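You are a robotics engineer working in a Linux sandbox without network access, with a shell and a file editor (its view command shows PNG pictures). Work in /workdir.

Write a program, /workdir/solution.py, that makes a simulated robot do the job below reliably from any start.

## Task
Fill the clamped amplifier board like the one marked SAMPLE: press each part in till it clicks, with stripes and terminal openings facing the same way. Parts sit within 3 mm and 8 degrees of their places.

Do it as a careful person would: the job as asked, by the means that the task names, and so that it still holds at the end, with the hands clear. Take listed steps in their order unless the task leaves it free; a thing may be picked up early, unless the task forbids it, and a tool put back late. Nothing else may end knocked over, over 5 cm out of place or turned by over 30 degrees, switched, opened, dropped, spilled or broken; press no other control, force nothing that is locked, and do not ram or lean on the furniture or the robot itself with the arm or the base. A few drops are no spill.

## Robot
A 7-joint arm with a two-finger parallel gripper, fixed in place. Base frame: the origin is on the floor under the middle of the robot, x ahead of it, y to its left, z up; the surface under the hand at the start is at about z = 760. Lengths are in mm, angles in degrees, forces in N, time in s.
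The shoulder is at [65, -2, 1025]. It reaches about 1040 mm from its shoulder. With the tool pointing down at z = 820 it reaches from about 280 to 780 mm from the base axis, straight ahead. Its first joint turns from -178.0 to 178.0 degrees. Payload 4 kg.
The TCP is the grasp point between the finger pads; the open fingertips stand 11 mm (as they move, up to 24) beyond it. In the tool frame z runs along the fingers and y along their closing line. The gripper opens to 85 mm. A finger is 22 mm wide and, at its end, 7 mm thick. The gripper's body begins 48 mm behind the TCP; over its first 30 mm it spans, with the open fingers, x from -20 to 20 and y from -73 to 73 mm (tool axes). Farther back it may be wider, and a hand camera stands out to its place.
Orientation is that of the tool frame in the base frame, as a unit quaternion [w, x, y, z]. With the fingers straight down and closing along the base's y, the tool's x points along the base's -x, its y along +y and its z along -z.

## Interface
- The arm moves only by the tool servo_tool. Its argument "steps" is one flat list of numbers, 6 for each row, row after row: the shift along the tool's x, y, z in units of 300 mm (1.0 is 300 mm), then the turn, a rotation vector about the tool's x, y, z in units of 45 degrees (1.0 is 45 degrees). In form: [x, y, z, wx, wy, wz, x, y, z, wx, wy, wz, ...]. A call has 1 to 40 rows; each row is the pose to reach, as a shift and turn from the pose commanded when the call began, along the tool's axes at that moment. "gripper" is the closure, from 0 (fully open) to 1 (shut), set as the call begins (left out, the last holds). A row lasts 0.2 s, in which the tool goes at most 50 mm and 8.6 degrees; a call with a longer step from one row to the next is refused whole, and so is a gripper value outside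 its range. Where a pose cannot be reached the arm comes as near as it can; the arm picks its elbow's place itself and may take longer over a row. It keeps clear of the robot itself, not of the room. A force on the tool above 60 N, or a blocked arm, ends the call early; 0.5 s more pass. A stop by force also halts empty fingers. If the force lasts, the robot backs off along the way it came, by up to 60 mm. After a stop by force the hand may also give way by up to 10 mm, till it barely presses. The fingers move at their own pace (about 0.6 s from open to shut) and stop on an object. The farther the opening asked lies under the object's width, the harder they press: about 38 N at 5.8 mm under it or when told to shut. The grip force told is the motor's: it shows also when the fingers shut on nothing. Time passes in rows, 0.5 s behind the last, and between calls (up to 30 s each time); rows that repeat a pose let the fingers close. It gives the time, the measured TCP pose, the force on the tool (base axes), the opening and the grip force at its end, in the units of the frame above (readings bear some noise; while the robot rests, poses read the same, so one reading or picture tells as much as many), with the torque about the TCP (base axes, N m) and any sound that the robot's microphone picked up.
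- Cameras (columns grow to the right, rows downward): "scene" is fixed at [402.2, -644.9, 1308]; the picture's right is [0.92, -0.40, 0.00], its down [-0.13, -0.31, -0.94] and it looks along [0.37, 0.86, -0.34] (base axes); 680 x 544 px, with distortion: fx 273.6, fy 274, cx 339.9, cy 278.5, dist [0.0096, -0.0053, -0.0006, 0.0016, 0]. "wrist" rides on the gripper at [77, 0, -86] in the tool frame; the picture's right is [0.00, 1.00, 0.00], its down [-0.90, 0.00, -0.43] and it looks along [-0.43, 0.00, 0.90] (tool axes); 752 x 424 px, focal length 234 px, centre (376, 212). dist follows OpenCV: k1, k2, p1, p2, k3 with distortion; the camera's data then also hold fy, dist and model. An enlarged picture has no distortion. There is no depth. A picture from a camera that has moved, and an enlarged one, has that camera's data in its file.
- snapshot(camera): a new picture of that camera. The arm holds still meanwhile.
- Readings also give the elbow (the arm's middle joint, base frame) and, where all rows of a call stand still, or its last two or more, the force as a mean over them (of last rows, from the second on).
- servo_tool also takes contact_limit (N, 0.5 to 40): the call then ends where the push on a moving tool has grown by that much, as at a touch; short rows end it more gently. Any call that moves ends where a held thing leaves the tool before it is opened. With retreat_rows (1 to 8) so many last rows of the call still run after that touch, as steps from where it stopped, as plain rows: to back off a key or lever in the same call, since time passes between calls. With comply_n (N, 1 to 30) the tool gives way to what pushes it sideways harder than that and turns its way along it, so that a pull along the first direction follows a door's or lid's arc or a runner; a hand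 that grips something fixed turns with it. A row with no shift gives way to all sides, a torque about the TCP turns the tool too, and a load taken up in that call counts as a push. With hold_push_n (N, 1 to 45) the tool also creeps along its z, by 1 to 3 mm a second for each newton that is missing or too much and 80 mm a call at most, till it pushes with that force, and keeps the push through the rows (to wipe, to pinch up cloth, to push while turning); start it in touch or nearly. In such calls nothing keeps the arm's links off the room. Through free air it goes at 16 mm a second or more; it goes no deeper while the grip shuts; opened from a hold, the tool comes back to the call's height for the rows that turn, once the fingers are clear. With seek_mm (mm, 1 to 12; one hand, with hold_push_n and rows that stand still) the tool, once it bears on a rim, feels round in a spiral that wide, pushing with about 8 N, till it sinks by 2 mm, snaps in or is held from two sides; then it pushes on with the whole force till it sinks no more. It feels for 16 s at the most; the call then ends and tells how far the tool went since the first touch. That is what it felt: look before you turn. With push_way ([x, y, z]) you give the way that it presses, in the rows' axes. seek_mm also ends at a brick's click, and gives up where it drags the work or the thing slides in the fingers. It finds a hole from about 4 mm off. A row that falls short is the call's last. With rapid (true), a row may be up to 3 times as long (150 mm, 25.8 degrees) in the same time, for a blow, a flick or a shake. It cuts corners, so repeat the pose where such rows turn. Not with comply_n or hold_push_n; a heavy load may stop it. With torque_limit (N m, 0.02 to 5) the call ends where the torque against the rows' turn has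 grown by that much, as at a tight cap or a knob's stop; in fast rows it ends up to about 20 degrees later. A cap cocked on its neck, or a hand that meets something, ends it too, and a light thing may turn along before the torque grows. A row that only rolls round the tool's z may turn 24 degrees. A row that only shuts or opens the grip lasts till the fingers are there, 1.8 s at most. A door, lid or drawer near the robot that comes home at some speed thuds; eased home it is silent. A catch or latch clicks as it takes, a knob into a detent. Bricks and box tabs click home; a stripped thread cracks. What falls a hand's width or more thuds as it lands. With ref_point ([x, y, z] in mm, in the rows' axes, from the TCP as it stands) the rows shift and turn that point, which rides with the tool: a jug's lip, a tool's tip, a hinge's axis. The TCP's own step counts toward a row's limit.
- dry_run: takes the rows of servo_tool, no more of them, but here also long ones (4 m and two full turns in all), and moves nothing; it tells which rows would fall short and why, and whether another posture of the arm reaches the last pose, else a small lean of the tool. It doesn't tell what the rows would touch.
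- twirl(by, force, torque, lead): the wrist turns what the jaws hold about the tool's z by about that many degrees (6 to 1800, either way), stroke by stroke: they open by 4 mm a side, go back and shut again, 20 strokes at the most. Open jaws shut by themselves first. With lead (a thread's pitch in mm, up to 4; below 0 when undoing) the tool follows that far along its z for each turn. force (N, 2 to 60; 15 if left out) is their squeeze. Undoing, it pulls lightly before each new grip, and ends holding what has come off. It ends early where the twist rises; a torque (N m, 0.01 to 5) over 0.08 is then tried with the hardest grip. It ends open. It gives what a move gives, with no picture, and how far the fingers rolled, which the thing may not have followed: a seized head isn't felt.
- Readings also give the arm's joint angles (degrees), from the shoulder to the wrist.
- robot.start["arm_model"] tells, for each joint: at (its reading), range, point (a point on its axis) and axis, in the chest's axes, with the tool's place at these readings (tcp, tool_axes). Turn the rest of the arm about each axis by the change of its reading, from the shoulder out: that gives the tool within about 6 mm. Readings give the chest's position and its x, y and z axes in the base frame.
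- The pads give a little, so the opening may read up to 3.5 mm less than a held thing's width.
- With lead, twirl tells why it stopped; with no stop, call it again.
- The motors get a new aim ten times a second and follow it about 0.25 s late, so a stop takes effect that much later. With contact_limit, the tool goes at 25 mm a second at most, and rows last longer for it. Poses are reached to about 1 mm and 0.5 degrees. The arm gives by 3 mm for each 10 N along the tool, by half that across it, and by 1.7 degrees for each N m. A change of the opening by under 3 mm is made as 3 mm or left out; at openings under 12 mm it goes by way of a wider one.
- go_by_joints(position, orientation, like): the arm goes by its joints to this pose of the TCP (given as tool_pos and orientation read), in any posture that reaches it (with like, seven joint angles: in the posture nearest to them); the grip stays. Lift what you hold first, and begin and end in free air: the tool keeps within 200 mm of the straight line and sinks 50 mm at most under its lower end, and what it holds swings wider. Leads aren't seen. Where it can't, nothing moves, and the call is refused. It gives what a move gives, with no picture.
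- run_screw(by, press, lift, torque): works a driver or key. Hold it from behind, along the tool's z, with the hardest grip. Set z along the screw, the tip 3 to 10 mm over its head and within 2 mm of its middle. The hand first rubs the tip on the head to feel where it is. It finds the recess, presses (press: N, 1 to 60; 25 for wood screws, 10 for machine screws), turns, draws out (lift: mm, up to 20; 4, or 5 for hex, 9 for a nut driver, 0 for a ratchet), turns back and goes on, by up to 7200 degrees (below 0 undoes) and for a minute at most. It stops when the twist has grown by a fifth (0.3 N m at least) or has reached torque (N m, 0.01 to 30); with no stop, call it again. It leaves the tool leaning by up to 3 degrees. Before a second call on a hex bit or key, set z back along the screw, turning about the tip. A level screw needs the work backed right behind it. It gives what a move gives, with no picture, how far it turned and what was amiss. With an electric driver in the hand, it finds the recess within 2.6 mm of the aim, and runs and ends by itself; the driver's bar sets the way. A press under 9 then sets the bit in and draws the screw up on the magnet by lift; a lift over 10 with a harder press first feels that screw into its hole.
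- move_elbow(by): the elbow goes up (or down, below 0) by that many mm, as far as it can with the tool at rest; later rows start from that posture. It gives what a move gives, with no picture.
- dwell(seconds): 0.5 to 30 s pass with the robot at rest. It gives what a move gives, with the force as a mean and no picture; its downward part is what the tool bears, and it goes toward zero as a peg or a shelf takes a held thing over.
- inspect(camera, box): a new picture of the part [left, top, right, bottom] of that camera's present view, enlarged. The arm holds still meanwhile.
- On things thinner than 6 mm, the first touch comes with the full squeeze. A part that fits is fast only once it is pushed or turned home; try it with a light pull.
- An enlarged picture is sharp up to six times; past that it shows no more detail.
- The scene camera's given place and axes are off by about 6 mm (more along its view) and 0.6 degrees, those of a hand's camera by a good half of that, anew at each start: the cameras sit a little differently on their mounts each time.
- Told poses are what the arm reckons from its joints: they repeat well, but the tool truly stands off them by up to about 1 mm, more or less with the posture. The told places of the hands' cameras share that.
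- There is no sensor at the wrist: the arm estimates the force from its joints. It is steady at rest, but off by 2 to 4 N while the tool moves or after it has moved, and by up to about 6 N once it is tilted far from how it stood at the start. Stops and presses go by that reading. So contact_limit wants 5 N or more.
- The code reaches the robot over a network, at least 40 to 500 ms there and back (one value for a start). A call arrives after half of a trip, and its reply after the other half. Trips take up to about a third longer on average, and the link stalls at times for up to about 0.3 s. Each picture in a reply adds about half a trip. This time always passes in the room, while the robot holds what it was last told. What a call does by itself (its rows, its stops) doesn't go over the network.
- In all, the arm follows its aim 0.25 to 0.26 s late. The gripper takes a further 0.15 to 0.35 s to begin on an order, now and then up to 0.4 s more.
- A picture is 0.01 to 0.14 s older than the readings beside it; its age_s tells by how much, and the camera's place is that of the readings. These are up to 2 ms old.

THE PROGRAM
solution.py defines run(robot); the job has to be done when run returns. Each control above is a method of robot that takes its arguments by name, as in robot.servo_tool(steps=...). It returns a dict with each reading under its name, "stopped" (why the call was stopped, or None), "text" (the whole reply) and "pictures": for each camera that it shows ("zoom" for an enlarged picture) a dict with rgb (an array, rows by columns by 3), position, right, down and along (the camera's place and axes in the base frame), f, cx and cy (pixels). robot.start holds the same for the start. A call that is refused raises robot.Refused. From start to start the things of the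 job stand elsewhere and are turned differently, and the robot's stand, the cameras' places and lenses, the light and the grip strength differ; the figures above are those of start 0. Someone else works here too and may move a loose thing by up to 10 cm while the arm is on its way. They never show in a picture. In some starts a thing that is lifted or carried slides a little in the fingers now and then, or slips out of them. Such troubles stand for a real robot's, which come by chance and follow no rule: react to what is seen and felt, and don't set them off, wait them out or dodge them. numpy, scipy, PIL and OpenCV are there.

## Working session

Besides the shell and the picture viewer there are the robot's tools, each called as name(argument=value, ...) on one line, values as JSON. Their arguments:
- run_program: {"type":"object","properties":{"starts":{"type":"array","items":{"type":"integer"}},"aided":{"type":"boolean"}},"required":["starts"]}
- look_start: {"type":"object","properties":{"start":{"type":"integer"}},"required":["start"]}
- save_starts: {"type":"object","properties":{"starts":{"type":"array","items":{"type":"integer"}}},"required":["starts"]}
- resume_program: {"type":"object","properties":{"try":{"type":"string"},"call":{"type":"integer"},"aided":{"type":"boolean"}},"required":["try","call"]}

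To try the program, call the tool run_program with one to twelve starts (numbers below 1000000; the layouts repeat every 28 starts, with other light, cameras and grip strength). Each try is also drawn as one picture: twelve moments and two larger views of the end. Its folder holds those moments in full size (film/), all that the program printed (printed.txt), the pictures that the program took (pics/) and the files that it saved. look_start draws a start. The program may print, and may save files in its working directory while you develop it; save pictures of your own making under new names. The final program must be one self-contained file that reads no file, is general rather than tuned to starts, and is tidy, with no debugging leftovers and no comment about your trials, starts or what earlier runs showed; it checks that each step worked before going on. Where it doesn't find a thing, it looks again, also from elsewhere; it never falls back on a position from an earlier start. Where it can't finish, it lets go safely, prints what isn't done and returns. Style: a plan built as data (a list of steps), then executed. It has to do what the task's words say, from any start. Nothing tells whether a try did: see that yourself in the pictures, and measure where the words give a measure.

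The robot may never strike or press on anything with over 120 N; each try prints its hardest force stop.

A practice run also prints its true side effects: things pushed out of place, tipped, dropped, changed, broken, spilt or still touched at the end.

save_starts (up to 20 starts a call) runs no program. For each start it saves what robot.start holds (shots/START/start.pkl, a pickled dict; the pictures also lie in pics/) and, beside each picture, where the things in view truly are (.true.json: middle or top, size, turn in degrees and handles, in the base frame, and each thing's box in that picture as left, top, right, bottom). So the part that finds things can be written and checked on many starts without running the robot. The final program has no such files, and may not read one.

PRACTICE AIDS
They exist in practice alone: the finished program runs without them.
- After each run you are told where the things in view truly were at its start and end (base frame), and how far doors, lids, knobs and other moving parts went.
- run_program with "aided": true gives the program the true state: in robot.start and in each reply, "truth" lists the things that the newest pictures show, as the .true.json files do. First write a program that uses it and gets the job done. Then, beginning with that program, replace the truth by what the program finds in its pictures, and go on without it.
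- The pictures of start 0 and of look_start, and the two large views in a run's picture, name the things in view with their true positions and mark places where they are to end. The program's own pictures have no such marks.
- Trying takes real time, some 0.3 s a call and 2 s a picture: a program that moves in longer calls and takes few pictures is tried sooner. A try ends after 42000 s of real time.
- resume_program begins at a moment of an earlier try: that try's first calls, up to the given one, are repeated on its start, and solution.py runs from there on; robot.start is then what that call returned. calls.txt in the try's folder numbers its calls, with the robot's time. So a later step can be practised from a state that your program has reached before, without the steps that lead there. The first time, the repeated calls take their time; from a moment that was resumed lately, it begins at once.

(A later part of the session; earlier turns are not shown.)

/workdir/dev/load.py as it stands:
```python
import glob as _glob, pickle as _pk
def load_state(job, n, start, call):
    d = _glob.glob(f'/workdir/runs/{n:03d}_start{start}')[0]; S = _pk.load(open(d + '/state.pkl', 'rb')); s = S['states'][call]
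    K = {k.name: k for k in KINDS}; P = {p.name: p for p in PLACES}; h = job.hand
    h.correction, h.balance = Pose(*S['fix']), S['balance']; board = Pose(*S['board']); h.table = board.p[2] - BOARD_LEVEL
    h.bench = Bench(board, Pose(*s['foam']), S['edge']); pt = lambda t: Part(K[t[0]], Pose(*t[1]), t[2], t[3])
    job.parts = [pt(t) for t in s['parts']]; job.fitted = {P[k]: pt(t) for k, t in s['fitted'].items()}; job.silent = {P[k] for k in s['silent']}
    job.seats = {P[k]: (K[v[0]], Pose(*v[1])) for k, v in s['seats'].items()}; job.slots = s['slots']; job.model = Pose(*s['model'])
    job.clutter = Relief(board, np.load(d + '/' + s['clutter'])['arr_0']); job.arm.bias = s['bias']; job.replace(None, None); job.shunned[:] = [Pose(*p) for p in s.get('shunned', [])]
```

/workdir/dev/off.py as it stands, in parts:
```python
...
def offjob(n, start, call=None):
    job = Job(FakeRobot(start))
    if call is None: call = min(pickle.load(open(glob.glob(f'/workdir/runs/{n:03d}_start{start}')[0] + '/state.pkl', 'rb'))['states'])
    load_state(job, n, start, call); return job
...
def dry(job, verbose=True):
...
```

```bash
cd /workdir; cat dev/build.sh; dev/build.sh; cp solution.py /tmp/final_v3.py; wc solution.py; diff /tmp/final_v2.py /tmp/final_v3.py
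```

```text
#!/bin/bash
cd /workdir; cat $(ls src/p*.py | LC_ALL=C sort) "$@" > solution.py; python -c "import ast;ast.parse(open('solution.py').read())"
  2529  15943 128934 solution.py
1159c1159,1160
<         return bool(pinned) and any(self.on_foam(tip, 3) for tip in part.pose @ part.kind.tips)
---
>         tips = part.pose @ part.kind.tips
>         return bool(pinned) and any(self.on_foam(tip, 3) and tip[2] < self.foam.p[2] - 1 for tip in tips)
1820a1822,1832
>     def fetching(self, part, up):
>         """The move that lays the part on a free spot of the foam, with the same side up."""
>         leans = (0, 15, -15, 30, -30, 45, 60) + (7, -7) * self.bold
>         return Move("lay", up, leans, -0.3, partial(Planner.lying, part=part, up=up))
> 
>     def overturning(self, part):
>         """The moves that lay a part which stands on one end on its side."""
>         sides = circle(1, 8) if part.kind.round else (Y, -Y)
>         return [Move("lay", side, (-45, -35, -28, 45, 55), drop, partial(Planner.lying, part=part, up=side), least)
>                 for drop, least in ((0.5, 0.1), (4, -0.1)) for side in sides]
> 
1822c1834
<         """What can be done with the part as it is, best first."""
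---
>         """What can be done with the part as it is, best first; the last move only puts it elsewhere."""
1835,1836c1847
<         leans = (0, 15, -15, 30, -30, 45, 60) + (7, -7) * self.bold
<         fetch = Move("lay", up, leans, -0.3, partial(Planner.lying, part=part, up=up))
---
>         fetch = self.fetching(part, up)
1838,1840c1849
<             sides = circle(1, 8) if kind.round else (Y, -Y)
<             return [Move("lay", side, (-45, -35, -28, 45, 55), drop, partial(Planner.lying, part=part, up=side), least)
<                     for drop, least in ((0.5, 0.1), (4, -0.1)) for side in sides] + [fetch]
---
>             return [*self.overturning(part), fetch]
1916c1925
<         If impatient, it rather turns the part boldly than lays it down once more.
---
>         If impatient, it turns a lying part boldly rather than lay it down once more, and lays a standing one down.
1920c1929,1933
<             plan = self.first_move(part, moves[:-1] if impatient and not self.bold else moves, CLEARANCES)
---
>             if impatient and part.upright and self.bold:
>                 moves += [*self.overturning(part), self.fetching(part, Z)]
>             elif impatient and not part.upright and not self.bold:
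>                 moves.pop()
>             plan = self.first_move(part, moves, CLEARANCES)
2055c2068
<         for way in levers if self.part.upright else [[], *levers]:
---
>         for way in levers if self.part.upright and levers else [[], *levers]:
2183a2197
>             origin = "stand" if self.move.name == "stand" else None
2186a2201
>                 origin = None
2188c2203
<             self.part = self.job.replace(self.part, Part(self.kind, self.target))
---
>             self.part = self.job.replace(self.part, Part(self.kind, self.target, origin=origin))
2324d2338
<         self.note_slots(view)
2327a2342
>         self.note_slots(view)
2330a2346,2349
>         """Takes in the slots that a picture shows; those that it cannot show, or that a part may hide, are kept."""
>         def hidden(middle, length):
>             return (not view.shows(middle + circle(length / 2 + 5, 8), 4).all()
>                     or any(part.box.distance(middle) < length / 2 + 10 for part in self.parts))
2332,2333c2351
<         self.slots = fresh + [(middle, length) for middle, length in self.slots
<                               if not view.shows(middle + circle(length / 2 + 5, 8), 4).all()
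---
>         self.slots = fresh + [(middle, length) for middle, length in self.slots if hidden(middle, length)
2385c2403
<             plan = planner.plan(part, impatient=count > 1 and not part.upright)
---
>             plan = planner.plan(part, impatient=self.setbacks_of(part) > 3 if part.upright else count > 1)
2499c2517
<         for _ in range(4):
---
>         for _ in range(5):
```

```bash
cd /workdir; time timeout 500 python -c "
exec(open('dev/off.py').read()); dry(offjob(32,118),False)" 2>&1 | tail -30; python -m pyflakes solution.py 2>&1 | head
```

```text
python3.13: No module named pyflakes
real	1m15.475s
user	1m15.492s
sys	0m0.144s
```

```bash
cd /workdir; cat dev/off.py
```

```text
# offline job from a dumped state
import pickle, glob, os, sys, time
for f in sorted(glob.glob('/workdir/src/p*.py')): exec(compile(open(f).read(), f, 'exec'))
exec(open('/workdir/dev/load.py').read())
np.set_printoptions(suppress=True, linewidth=200, precision=1)
class FakeRobot:
    class Refused(Exception): pass
    def __init__(s, start): s.start = pickle.load(open(f'/workdir/shots/{start % 28}/start.pkl', 'rb'))
def offjob(n, start, call=None):
    job = Job(FakeRobot(start))
    if call is None: call = min(pickle.load(open(glob.glob(f'/workdir/runs/{n:03d}_start{start}')[0] + '/state.pkl', 'rb'))['states'])
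    load_state(job, n, start, call); return job
def desc(job, p): return f"{p.kind.name} {(job.bench.foam.inv() @ p.centre).round()} tilt {angle(p.pose.R[:, 2], Z):.0f}"
def dry(job, verbose=True):
    fails = []
    for rnd in range(3):
        fails = []
        for place in job.order():
            kind, seat = job.seats[place]; line = ''
            cands = [p for p in job.parts if p.kind is kind]
            if not cands: fails.append(f'{kind.name} missing'); continue
            line = desc(job, min(cands, key=job.awkwardness)) + ':'; t0 = time.time()
            try:
                for _ in range(7):
                    part = min((p for p in job.parts if p.kind is kind), key=job.awkwardness); job.setbacks.append(part.centre)
                    pl = job.planner(part, seat); plan = pl.plan(part)
                    if not plan:
                        if rnd == 0: raise Trouble('no room')
                        tool, shift, moved = pl.dragging(part); line += f' drag({angle(tool.R[:, 2], -Z):.0f},{job.bench.foam.R.T @ shift})'; job.replace(part, moved); continue
                    move, grip, target = plan; job.setbacks.pop(); line += '!' * pl.bold
                    line += f' {move.name}{"*" * job.bench.may_hold(part)}({angle(grip.tool.R[:, 2], -Z):.0f},{grip.merit:.2f})'
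                    moved = Part(kind, target, origin=move.name)
                    if move.name == 'insert': job.fitted[place] = moved; job.replace(part, None); job.planner(moved).pressing(moved); break
                    job.replace(part, moved)
                else: raise Trouble('loop')
            except Trouble as e: line += f' FAIL {e}'; fails.append(line)
            if verbose: print(rnd, place.name, line, f'{time.time() - t0:.0f}s', flush=True)
        if not fails: break
    return fails
```

```bash
cd /workdir; timeout 500 python -c "
exec(open('dev/off.py').read()); print(dry(offjob(32,118),True))" 2>&1 | tail -30
```

```text
0 K1 relay [ -64. -132.   -5.] tilt 90: lay(0,0.92) stand(64,0.26) insert(0,0.82) 5s
0 C3 green capacitor [ -19. -124.   -7.] tilt 90: lay(0,0.97) stand(64,0.31) insert(0,0.87) 4s
0 VOL knob [  80. -141.   -6.] tilt 0: insert(0,0.85) 3s
0 C5 purple capacitor [169. -78.  -7.] tilt 90: stand(55,0.31) insert(0,0.87) 1s
0 L1 choke [158.  26.  -4.] tilt 90: lay(0,0.88) stand(50,0.39) insert(0,0.85) 4s
0 C7 film capacitor [  24. -121.   -9.] tilt 90: lay(0,0.84) stand(64,0.12) insert(0,0.81) 5s
0 J1 terminal block [-192. -126.   -8.] tilt 90: lay(0,0.86) stand(64,0.17) insert(0,0.81) 6s
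0 J2 terminal block [231. -14.  -7.] tilt 90: lay(0,0.89) stand(64,0.17) insert(0,0.81) 6s
0 HS1 heat sink [154.  78.  -2.] tilt 90: lay(15,0.30) stand(60,0.26) insert(0,0.64) 3s
0 C6 purple capacitor [-194.  100.   -7.] tilt 90: lay(15,0.44) stand(50,0.32) insert(0,0.87) 4s
0 C4 green capacitor [  64. -102.   -7.] tilt 90: stand(64,0.21) insert(0,0.87) 1s
0 BASS knob [-159.  -94.   -6.] tilt 0: insert(0,0.74) 3s
0 C1 large capacitor [-57. 110.  -1.] tilt 90:! lay(7,-0.52) lay(0,0.75) stand(45,0.46) insert(0,0.59) 18s
0 C8 film capacitor [-133.  -50.   -9.] tilt 90: lay(15,0.21) stand(64,0.12) insert(0,0.81) 5s
0 C2 large capacitor [-130.   64.   -1.] tilt 90: lay(0,0.41) stand(45,0.47) insert(0,0.93) 4s
0 F2 blue fuse [155. -24. -10.] tilt 90: lay(0,0.75) stand(64,-0.00) insert(0,0.74) 3s
0 F1 red fuse [229.  30. -10.] tilt 90: lay(0,0.74) stand(64,-0.00) insert(0,0.74) 3s
0 K2 relay [ -6. -45.   9.] tilt 0: stand*(30,0.58) insert(0,0.82) 3s
0 L2 choke [-41. -35.   9.] tilt 1: stand*(0,0.86) insert(0,0.85) 2s
[]
```

run_program(starts=[9000,13015,14021,15033])

```text
start 9000: the program ran to its end; ended at 2526 s after 1045 calls; force stops 0; side effects: none; picture: runs/037_start9000/film.png
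truly, at the start (base frame, mm): red plug fuse middle [431.0, 282.0, 763.0], turned -90.0 degrees; blue plug fuse middle [458.0, 359.0, 763.0], turned -70.0 degrees; yellow film capacitor middle [664.0, 406.0, 765.0], turned 141.0 degrees; yellow film capacitor middle [717.0, 161.0, 765.0], turned -152.0 degrees; grey terminal block middle [576.0, 153.0, 766.0], turned -137.0 degrees; grey terminal block middle [741.0, 255.0, 766.0], turned 22.0 degrees; orange relay middle [491.0, 272.0, 768.0], turned -75.0 degrees; orange relay middle [357.0, 388.0, 768.0], turned -72.0 degrees; copper choke middle [629.0, 114.0, 769.0], turned 166.0 degrees; copper choke middle [536.0, 213.0, 769.0], turned -61.0 degrees; slim green capacitor middle [522.0, 418.0, 766.0], turned -74.0 degrees; slim green capacitor middle [548.0, 464.0, 766.0], turned -140.0 degrees; slim purple capacitor middle [537.0, 509.0, 766.0], turned -69.0 degrees; slim purple capacitor middle [474.0, 235.0, 766.0], turned 11.0 degrees; heat sink middle [694.0, 299.0, 785.0], turned -45.0 degrees; large black capacitor middle [401.0, 315.0, 772.0], turned -91.0 degrees
truly, at the end (base frame, mm): red plug fuse middle [355.0, 571.0, 786.0], turned -45.0 degrees; blue plug fuse middle [375.0, 552.0, 786.0], turned -44.0 degrees; yellow film capacitor middle [481.0, 446.0, 788.0], turned -45.0 degrees; yellow film capacitor middle [462.0, 464.0, 788.0], turned -45.0 degrees; grey terminal block middle [326.0, 540.0, 788.0], turned -45.0 degrees; grey terminal block middle [402.0, 463.0, 788.0], turned -45.0 degrees; orange relay middle [377.0, 489.0, 788.0], turned -45.0 degrees; orange relay middle [351.0, 514.0, 788.0], turned -45.0 degrees; copper choke middle [485.0, 501.0, 789.0], turned 136.0 degrees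; copper choke middle [508.0, 478.0, 789.0], turned -43.0 degrees; slim green capacitor middle [445.0, 482.0, 790.0], turned -41.0 degrees; slim green capacitor middle [394.0, 533.0, 790.0], turned -43.0 degrees; slim purple capacitor middle [428.0, 499.0, 790.0], turned -45.0 degrees; slim purple capacitor middle [411.0, 516.0, 790.0], turned -42.0 degrees; heat sink middle [452.0, 534.0, 795.0], turned -45.0 degrees; large black capacitor middle [389.0, 597.0, 798.0], turned -44.0 degrees
all parts have clicked in

start 13015: the program ran to its end; ended at 2839 s after 1267 calls; force stops 0; side effects: none; picture: runs/037_start13015/film.png
truly, at the start (base frame, mm): red plug fuse middle [568.0, 338.0, 763.0], turned 34.0 degrees; blue plug fuse middle [403.0, 308.0, 763.0], turned -146.0 degrees; yellow film capacitor middle [618.0, 123.0, 765.0], turned -143.0 degrees; yellow film capacitor middle [682.0, 90.0, 765.0], turned 122.0 degrees; grey terminal block middle [549.0, 40.0, 766.0], turned 41.0 degrees; grey terminal block middle [492.0, 397.0, 766.0], turned 12.0 degrees; orange relay middle [382.0, 170.0, 768.0], turned 137.0 degrees; orange relay middle [641.0, 77.0, 768.0], turned 40.0 degrees; copper choke middle [427.0, 183.0, 769.0], turned 14.0 degrees; copper choke middle [443.0, 141.0, 769.0], turned 1.0 degrees; slim green capacitor middle [651.0, 248.0, 771.0], turned 51.0 degrees; slim green capacitor middle [479.0, 419.0, 767.0], turned 108.0 degrees; slim purple capacitor middle [599.0, 47.0, 766.0], turned 62.0 degrees; slim purple capacitor middle [370.0, 218.0, 766.0], turned -68.0 degrees; heat sink middle [315.0, 266.0, 771.0], turned 59.0 degrees; large black capacitor middle [487.0, 112.0, 772.0], turned -113.0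 degrees
truly, at the end (base frame, mm): red plug fuse middle [284.0, 501.0, 786.0], turned -45.0 degrees; blue plug fuse middle [304.0, 481.0, 786.0], turned -45.0 degrees; yellow film capacitor middle [410.0, 375.0, 788.0], turned -44.0 degrees; yellow film capacitor middle [392.0, 393.0, 788.0], turned 135.0 degrees; grey terminal block middle [255.0, 469.0, 788.0], turned -45.0 degrees; grey terminal block middle [332.0, 392.0, 788.0], turned -45.0 degrees; orange relay middle [281.0, 443.0, 788.0], turned 135.0 degrees; orange relay middle [306.0, 418.0, 788.0], turned -44.0 degrees; copper choke middle [414.0, 430.0, 789.0], turned -43.0 degrees; copper choke middle [437.0, 407.0, 789.0], turned 133.0 degrees; slim green capacitor middle [374.0, 411.0, 790.0], turned -45.0 degrees; slim green capacitor middle [323.0, 462.0, 790.0], turned -45.0 degrees; slim purple capacitor middle [357.0, 428.0, 790.0], turned -45.0 degrees; slim purple capacitor middle [340.0, 445.0, 790.0], turned -44.0 degrees; heat sink middle [381.0, 463.0, 795.0], turned 135.0 degrees; large black capacitor middle [318.0, 526.0, 798.0], turned -45.0 degrees
fit J2: the pins of the terminal block do not find the slot
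all parts have clicked in

start 14021: the program ran to its end; ended at 2728 s after 1000 calls; force stops 0; side effects: none; picture: runs/037_start14021/film.png
truly, at the start (base frame, mm): red plug fuse middle [674.0, 114.0, 763.0], turned 165.0 degrees; blue plug fuse middle [553.0, 430.0, 763.0], turned -72.0 degrees; yellow film capacitor middle [373.0, 300.0, 765.0], turned -141.0 degrees; yellow film capacitor middle [648.0, 153.0, 778.0], turned -45.0 degrees; grey terminal block middle [438.0, 210.0, 766.0], turned 39.0 degrees; grey terminal block middle [405.0, 260.0, 766.0], turned 132.0 degrees; orange relay middle [646.0, 41.0, 768.0], turned -47.0 degrees; orange relay middle [674.0, 233.0, 780.0], turned 94.0 degrees; copper choke middle [478.0, 189.0, 769.0], turned -171.0 degrees; copper choke middle [743.0, 133.0, 769.0], turned 61.0 degrees; slim green capacitor middle [783.0, 169.0, 766.0], turned 99.0 degrees; slim green capacitor middle [509.0, 154.0, 766.0], turned -139.0 degrees; slim purple capacitor middle [606.0, 24.0, 766.0], turned 47.0 degrees; slim purple capacitor middle [587.0, 83.0, 766.0], turned -36.0 degrees; heat sink middle [719.0, 57.0, 771.0], turned -122.0 degrees; large black capacitor middle [574.0, 348.0, 789.0], turned -45.0 degrees
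truly, at the end (base frame, mm): red plug fuse middle [355.0, 501.0, 786.0], turned -45.0 degrees; blue plug fuse middle [375.0, 481.0, 786.0], turned 135.0 degrees; yellow film capacitor middle [462.0, 393.0, 788.0], turned -45.0 degrees; yellow film capacitor middle [481.0, 375.0, 788.0], turned 135.0 degrees; grey terminal block middle [326.0, 469.0, 788.0], turned -45.0 degrees; grey terminal block middle [402.0, 393.0, 788.0], turned -45.0 degrees; orange relay middle [351.0, 443.0, 788.0], turned 135.0 degrees; orange relay middle [377.0, 418.0, 788.0], turned 135.0 degrees; copper choke middle [508.0, 407.0, 789.0], turned -45.0 degrees; copper choke middle [485.0, 430.0, 789.0], turned -46.0 degrees; slim green capacitor middle [445.0, 411.0, 790.0], turned -45.0 degrees; slim green capacitor middle [394.0, 462.0, 790.0], turned -46.0 degrees; slim purple capacitor middle [428.0, 428.0, 790.0], turned -46.0 degrees; slim purple capacitor middle [411.0, 445.0, 790.0], turned -46.0 degrees; heat sink middle [452.0, 463.0, 795.0], turned 135.0 degrees; large black capacitor middle [417.0, 498.0, 798.0], turned -45.0 degrees
fit J2: the arm was stopped on its way: stopped in row 15: the held thing left the tool; the commanded pose is now the measured one
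all parts have clicked in

start 15033: the program ran to its end; ended at 2642 s after 1120 calls; force stops 0; side effects: none; picture: runs/037_start15033/film.png
truly, at the start (base frame, mm): red plug fuse middle [611.0, -10.0, 763.0], turned 166.0 degrees; blue plug fuse middle [478.0, 131.0, 763.0], turned -170.0 degrees; yellow film capacitor middle [326.0, 284.0, 765.0], turned -27.0 degrees; yellow film capacitor middle [574.0, 210.0, 778.0], turned -94.0 degrees; grey terminal block middle [363.0, 237.0, 766.0], turned -138.0 degrees; grey terminal block middle [402.0, 186.0, 766.0], turned 97.0 degrees; orange relay middle [485.0, 317.0, 768.0], turned 127.0 degrees; orange relay middle [432.0, 270.0, 768.0], turned 107.0 degrees; copper choke middle [518.0, 461.0, 769.0], turned -89.0 degrees; copper choke middle [578.0, 36.0, 769.0], turned -97.0 degrees; slim green capacitor middle [537.0, 302.0, 781.0], turned 92.0 degrees; slim green capacitor middle [669.0, 237.0, 766.0], turned 103.0 degrees; slim purple capacitor middle [722.0, 108.0, 766.0], turned 69.0 degrees; slim purple capacitor middle [673.0, 115.0, 766.0], turned -94.0 degrees; heat sink middle [597.0, 318.0, 771.0], turned 135.0 degrees; large black capacitor middle [653.0, 20.0, 772.0], turned -145.0 degrees
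truly, at the end (base frame, mm): red plug fuse middle [319.0, 465.0, 786.0], turned -45.0 degrees; blue plug fuse middle [339.0, 446.0, 786.0], turned -44.0 degrees; yellow film capacitor middle [427.0, 358.0, 788.0], turned -45.0 degrees; yellow film capacitor middle [445.0, 340.0, 788.0], turned -44.0 degrees; grey terminal block middle [367.0, 357.0, 788.0], turned -45.0 degrees; grey terminal block middle [290.0, 434.0, 788.0], turned -44.0 degrees; orange relay middle [316.0, 408.0, 788.0], turned -45.0 degrees; orange relay middle [341.0, 383.0, 788.0], turned 135.0 degrees; copper choke middle [472.0, 372.0, 789.0], turned 137.0 degrees; copper choke middle [450.0, 395.0, 789.0], turned -45.0 degrees; slim green capacitor middle [409.0, 376.0, 790.0], turned -45.0 degrees; slim green capacitor middle [358.0, 427.0, 790.0], turned -46.0 degrees; slim purple capacitor middle [375.0, 410.0, 790.0], turned -46.0 degrees; slim purple capacitor middle [392.0, 393.0, 790.0], turned -45.0 degrees; heat sink middle [416.0, 428.0, 795.0], turned -45.0 degrees; large black capacitor middle [382.0, 463.0, 798.0], turned -46.0 degrees
fit J2: the arm was stopped on its way: stopped in row 18: the held thing left the tool; the commanded pose is now the measured one
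fit C6: the arm was stopped on its way: stopped in row 6: the held thing left the tool; the commanded pose is now the measured one
fit C8: the film capacitor is stuck in the foam
fit C4: the green capacitor does not sit still in the fingers
all parts have clicked in
```

```bash
cd /workdir; cmp solution.py /tmp/final_v3.py && echo same; ls runs/037_start15033 runs/037_start15033/film
```

```text
same
runs/037_start15033:
calls.txt
film
film.png
pics
printed.txt
solution.py

runs/037_start15033/film:
00_0s.png
01_56s.png
02_101s.png
03_248s.png
04_383s.png
05_604s.png
06_835s.png
07_1035s.png
08_1278s.png
09_1752s.png
10_2157s.png
11_2642s.png
```

View /workdir/runs/037_start15033/film.png

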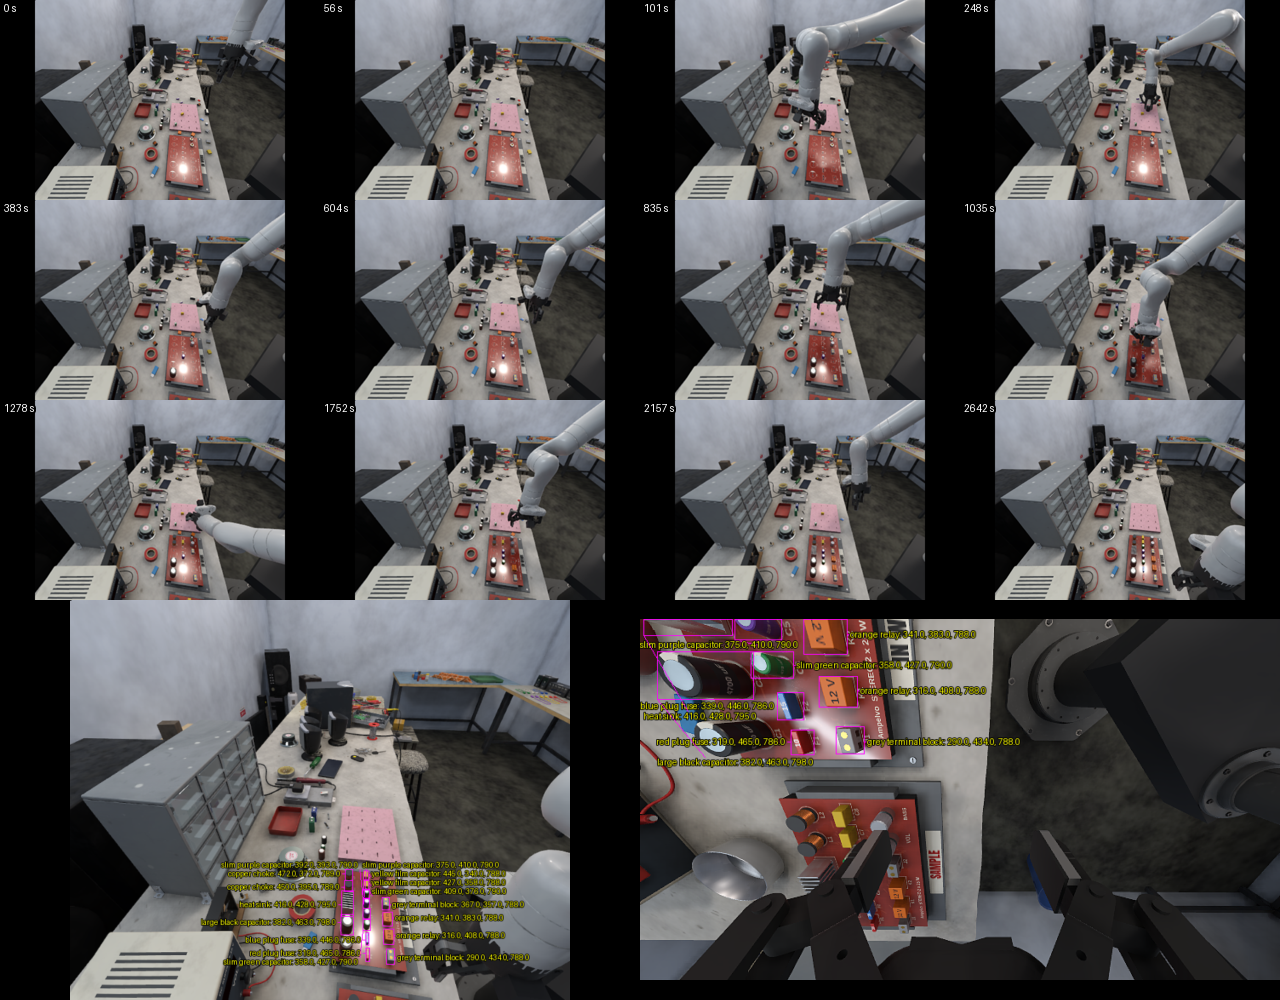

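```bash
cd /workdir; for r in runs/037_start*; do echo $r; tail -12 $r/calls.txt | cut -c1-110; ls $r/pics | grep png | tail -6 | tr '\n' ' '; echo; done; cat dev/raw.py; sed -n '/^class Job/,$p' solution.py | sed -n '/def steps\|def plan\|def run\|def finish/,$p' | tail -120
```

```text
runs/037_start13015
1256 2821.1 s servo_tool
1257 2822.7 s servo_tool
1258 2824.9 s servo_tool
1259 2828.3 s servo_tool
1260 2828.4 s inspect
1261 2830.7 s servo_tool
1262 2830.8 s inspect
1263 2833.6 s servo_tool
1264 2833.7 s inspect
1265 2836.0 s servo_tool
1266 2836.1 s inspect
1267 2838.9 s servo_tool
882_zoom.png 888_zoom.png 937_zoom.png 994_zoom.png 996_zoom.png 998_zoom.png 
runs/037_start14021
989 2696.0 s servo_tool
990 2699.3 s servo_tool
991 2699.7 s inspect
992 2702.4 s servo_tool
993 2702.8 s inspect
994 2705.9 s servo_tool
995 2706.3 s inspect
996 2709.0 s servo_tool
997 2709.4 s inspect
998 2712.7 s servo_tool
999 2714.4 s servo_tool
1000 2727.6 s go_by_joints
980_zoom.png 984_zoom.png 986_zoom.png 989_zoom.png 991_zoom.png 994_zoom.png 
runs/037_start15033
1109 2623.8 s servo_tool
1110 2625.4 s servo_tool
1111 2627.5 s servo_tool
1112 2631.1 s servo_tool
1113 2631.2 s inspect
1114 2633.7 s servo_tool
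1115 2633.8 s inspect
1116 2636.7 s servo_tool
1117 2636.8 s inspect
1118 2639.3 s servo_tool
1119 2639.4 s inspect
1120 2642.4 s servo_tool
981_zoom.png 983_zoom.png 985_zoom.png 994_zoom.png 996_zoom.png 998_zoom.png 
runs/037_start9000
1034 2508.5 s servo_tool
1035 2510.2 s servo_tool
1036 2512.2 s servo_tool
1037 2514.8 s servo_tool
1038 2514.9 s inspect
1039 2517.2 s servo_tool
1040 2517.4 s inspect
1041 2520.1 s servo_tool
1042 2520.2 s inspect
1043 2522.5 s servo_tool
1044 2522.7 s inspect
1045 2525.5 s servo_tool
975_zoom.png 980_zoom.png 987_zoom.png 989_zoom.png 991_zoom.png 996_zoom.png 
# usage: raw.py RUNDIR call call ... -> /tmp/g.jpg of the raw pictures at these inspect calls
import sys,glob,os,cv2,numpy as np
d=sorted(glob.glob(f'/workdir/runs/{sys.argv[1]}*'))[0]
calls=[int(l.split()[0]) for l in open(d+'/calls.txt') if l.strip().endswith('inspect')]
fs=sorted(glob.glob(d+'/pics/*_zoom.png'),key=lambda f:int(os.path.basename(f).split('_')[0]))
L=[]
for c in map(int,sys.argv[2:]):
    c=max(k for k in calls if k<=c); im=cv2.resize(cv2.imread(fs[calls.index(c)]),(466,263),interpolation=cv2.INTER_AREA); cv2.putText(im,str(c),(3,14),0,.5,(0,255,255),1); L.append(im)
L+=[0*L[0]]*(-len(L)%3); cv2.imwrite('/tmp/g.jpg',np.vstack([np.hstack(L[i:i+3]) for i in range(0,len(L),3)]))
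            self.transfer = None
            self.setbacks.pop()
            moved = Part(kind, transfer.target, origin=transfer.move.name)
            if transfer.move.name == "insert":
                self.fitted[place] = moved
                self.replace(transfer.part, None)
                return self.secure(place, transfer.clicks)
            self.replace(transfer.part, moved)
        raise Trouble(f"the {kind.name} does not come upright")

    def drag(self, part, planner):
        """Slides a part out of a tight spot, once it is plain that waiting for its neighbours to go does not help."""
        if self.setbacks_of(part) < 3 or (part.upright and part.kind.pin):
            raise Trouble(f"there is no room to take the {part.kind.name}")
        tool, shift, moved = planner.dragging(part)
        self.hand.travel(tool.shifted(HOVER * Z), gripper=1.0)
        if abs(self.arm.lower(tool, past=3)) > 2.5:
            raise Trouble(f"the {part.kind.name} is not felt where it is seen")
        start = self.arm.aim.shifted(-2 * Z)
        self.arm.run([start] + blend(start, start.shifted(shift), step=2))
        self.arm.rise(60)
        self.replace(part, moved)

    def secure(self, place, clicks):
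        """Makes sure of a part that has gone in without a click: presses it, and if it stays silent, looks at it."""
        if self.arm.clicks <= clicks:
            self.silent.add(place)
            self.press(place)
        if place in self.silent:
            self.check_board()
        if place not in self.fitted:
            self.find_parts()
            raise Trouble(f"the {self.seats[place][0].name} is not in its holes")

    def vacate(self, place):
        del self.fitted[place]
        self.silent.discard(place)

    def press(self, place):
        """Pushes a part home from above with the shut fingers. One that stands too high is not in its holes."""
        part, clicks = self.fitted[place], self.arm.clicks
        tool = self.planner(part).pressing(part)
        self.hand.travel(tool.shifted(HOVER * Z), gripper=1.0)
        height = self.arm.lower(tool, past=4)
        if self.arm.clicks <= clicks and self.arm.touched:
            if height < (part.kind.pin or SHAFT) - 0.3:
                self.arm.push()
            elif place in self.silent:
                self.vacate(place)
        if self.arm.clicks > clicks:
            self.silent.discard(place)
        self.arm.rise(60)

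    def press_home(self):
        """While a click is missing, presses the parts once more, beginning with those that stayed silent."""
        for place in sorted(self.fitted, key=lambda place: place not in self.silent):
            if self.arm.clicks < len(self.fitted):
                self.press(place)

    def check_board(self):
        """Compares the board with the sample; places that clearly differ count as empty again."""
        views = self.hand.look_over(self.bench.board)
        for place in list(self.fitted):
            wanted_kind, wanted_seat = self.seats[place]
            options = read_place(views, self.bench.board, place)
            if not any(kind is wanted_kind and angle_between(seat, wanted_seat) < 90
                       and match > 0.15 and evidence >= options[0][0] - 0.2 * abs(options[0][0])
                       for evidence, match, kind, seat in options):
                self.vacate(place)

    def recover(self):
        """Frees the hand after a step has gone wrong, and finds out what has become of the part in work."""
        transfer, self.transfer = self.transfer, None
        for anyhow in (False, False, True):
            with suppress(*self.mishaps):
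                if transfer:
                    transfer.give_up(anyhow)
            with suppress(*self.mishaps):
                self.hand.get_clear()
            if self.hand.load is None:
                break
        self.hand.load = None
        with suppress(*self.mishaps):
            if transfer and not self.replace(transfer.part, self.study(transfer.part)):
                self.find_parts()


def execute(job, plan):
    """Works through a list of (name, action) steps, giving each a second try; returns whether all were done."""
    done = True
    for name, action in plan:
        for _ in range(2):
            try:
                action()
                break
            except job.mishaps as trouble:
                print(f"{name}: {trouble}")
                job.recover()
        else:
            done = False
    return done


def run(robot):
    job = Job(robot)
    preparation = [("measure the bench", job.hand.learn_bench), ("read the sample", job.read_sample)]
    if all(execute(job, [step]) or execute(job, [step]) for step in preparation):
        for _ in range(5):
            if len(job.fitted) < len(PLACES) and execute(job, [("find the parts", job.find_parts)]):
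                plan = [(f"fit {place.name}", partial(job.fill, place)) for place in job.order()]
                execute(job, plan + [("check the board", job.check_board)])
        execute(job, [("press all parts home", job.press_home)])
    job.recover()
    empty = [place.name for place in PLACES if place not in job.fitted]
    if empty:
        print("not done, still empty: " + ", ".join(empty))
    if job.arm.clicks < len(job.fitted):
        print(f"not done: {len(job.fitted) - job.arm.clicks} of the fitted parts did not click")
    elif not empty:
        print("all parts have clicked in")
```

```bash
cd /workdir; cat > dev/last.py <<'E'
# usage: last.py RUN -> /tmp/g.jpg : the last four board pictures of each try of that run
import sys,glob,os,cv2,numpy as np
rows=[]
for d in sorted(glob.glob(f'/workdir/runs/{sys.argv[1]}*')):
    fs=sorted(glob.glob(d+'/pics/*_zoom.png'),key=lambda f:int(os.path.basename(f).split('_')[0]))[-4:]
    L=[cv2.resize(cv2.imread(f),(466,263),interpolation=cv2.INTER_AREA) for f in fs]
    cv2.putText(L[0],d.split('start')[-1],(3,18),0,.6,(0,255,255),2); rows.append(np.hstack(L))
cv2.imwrite('/tmp/g.jpg',np.vstack(rows))
E
python dev/last.py 037
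```

```text
(no output)
```

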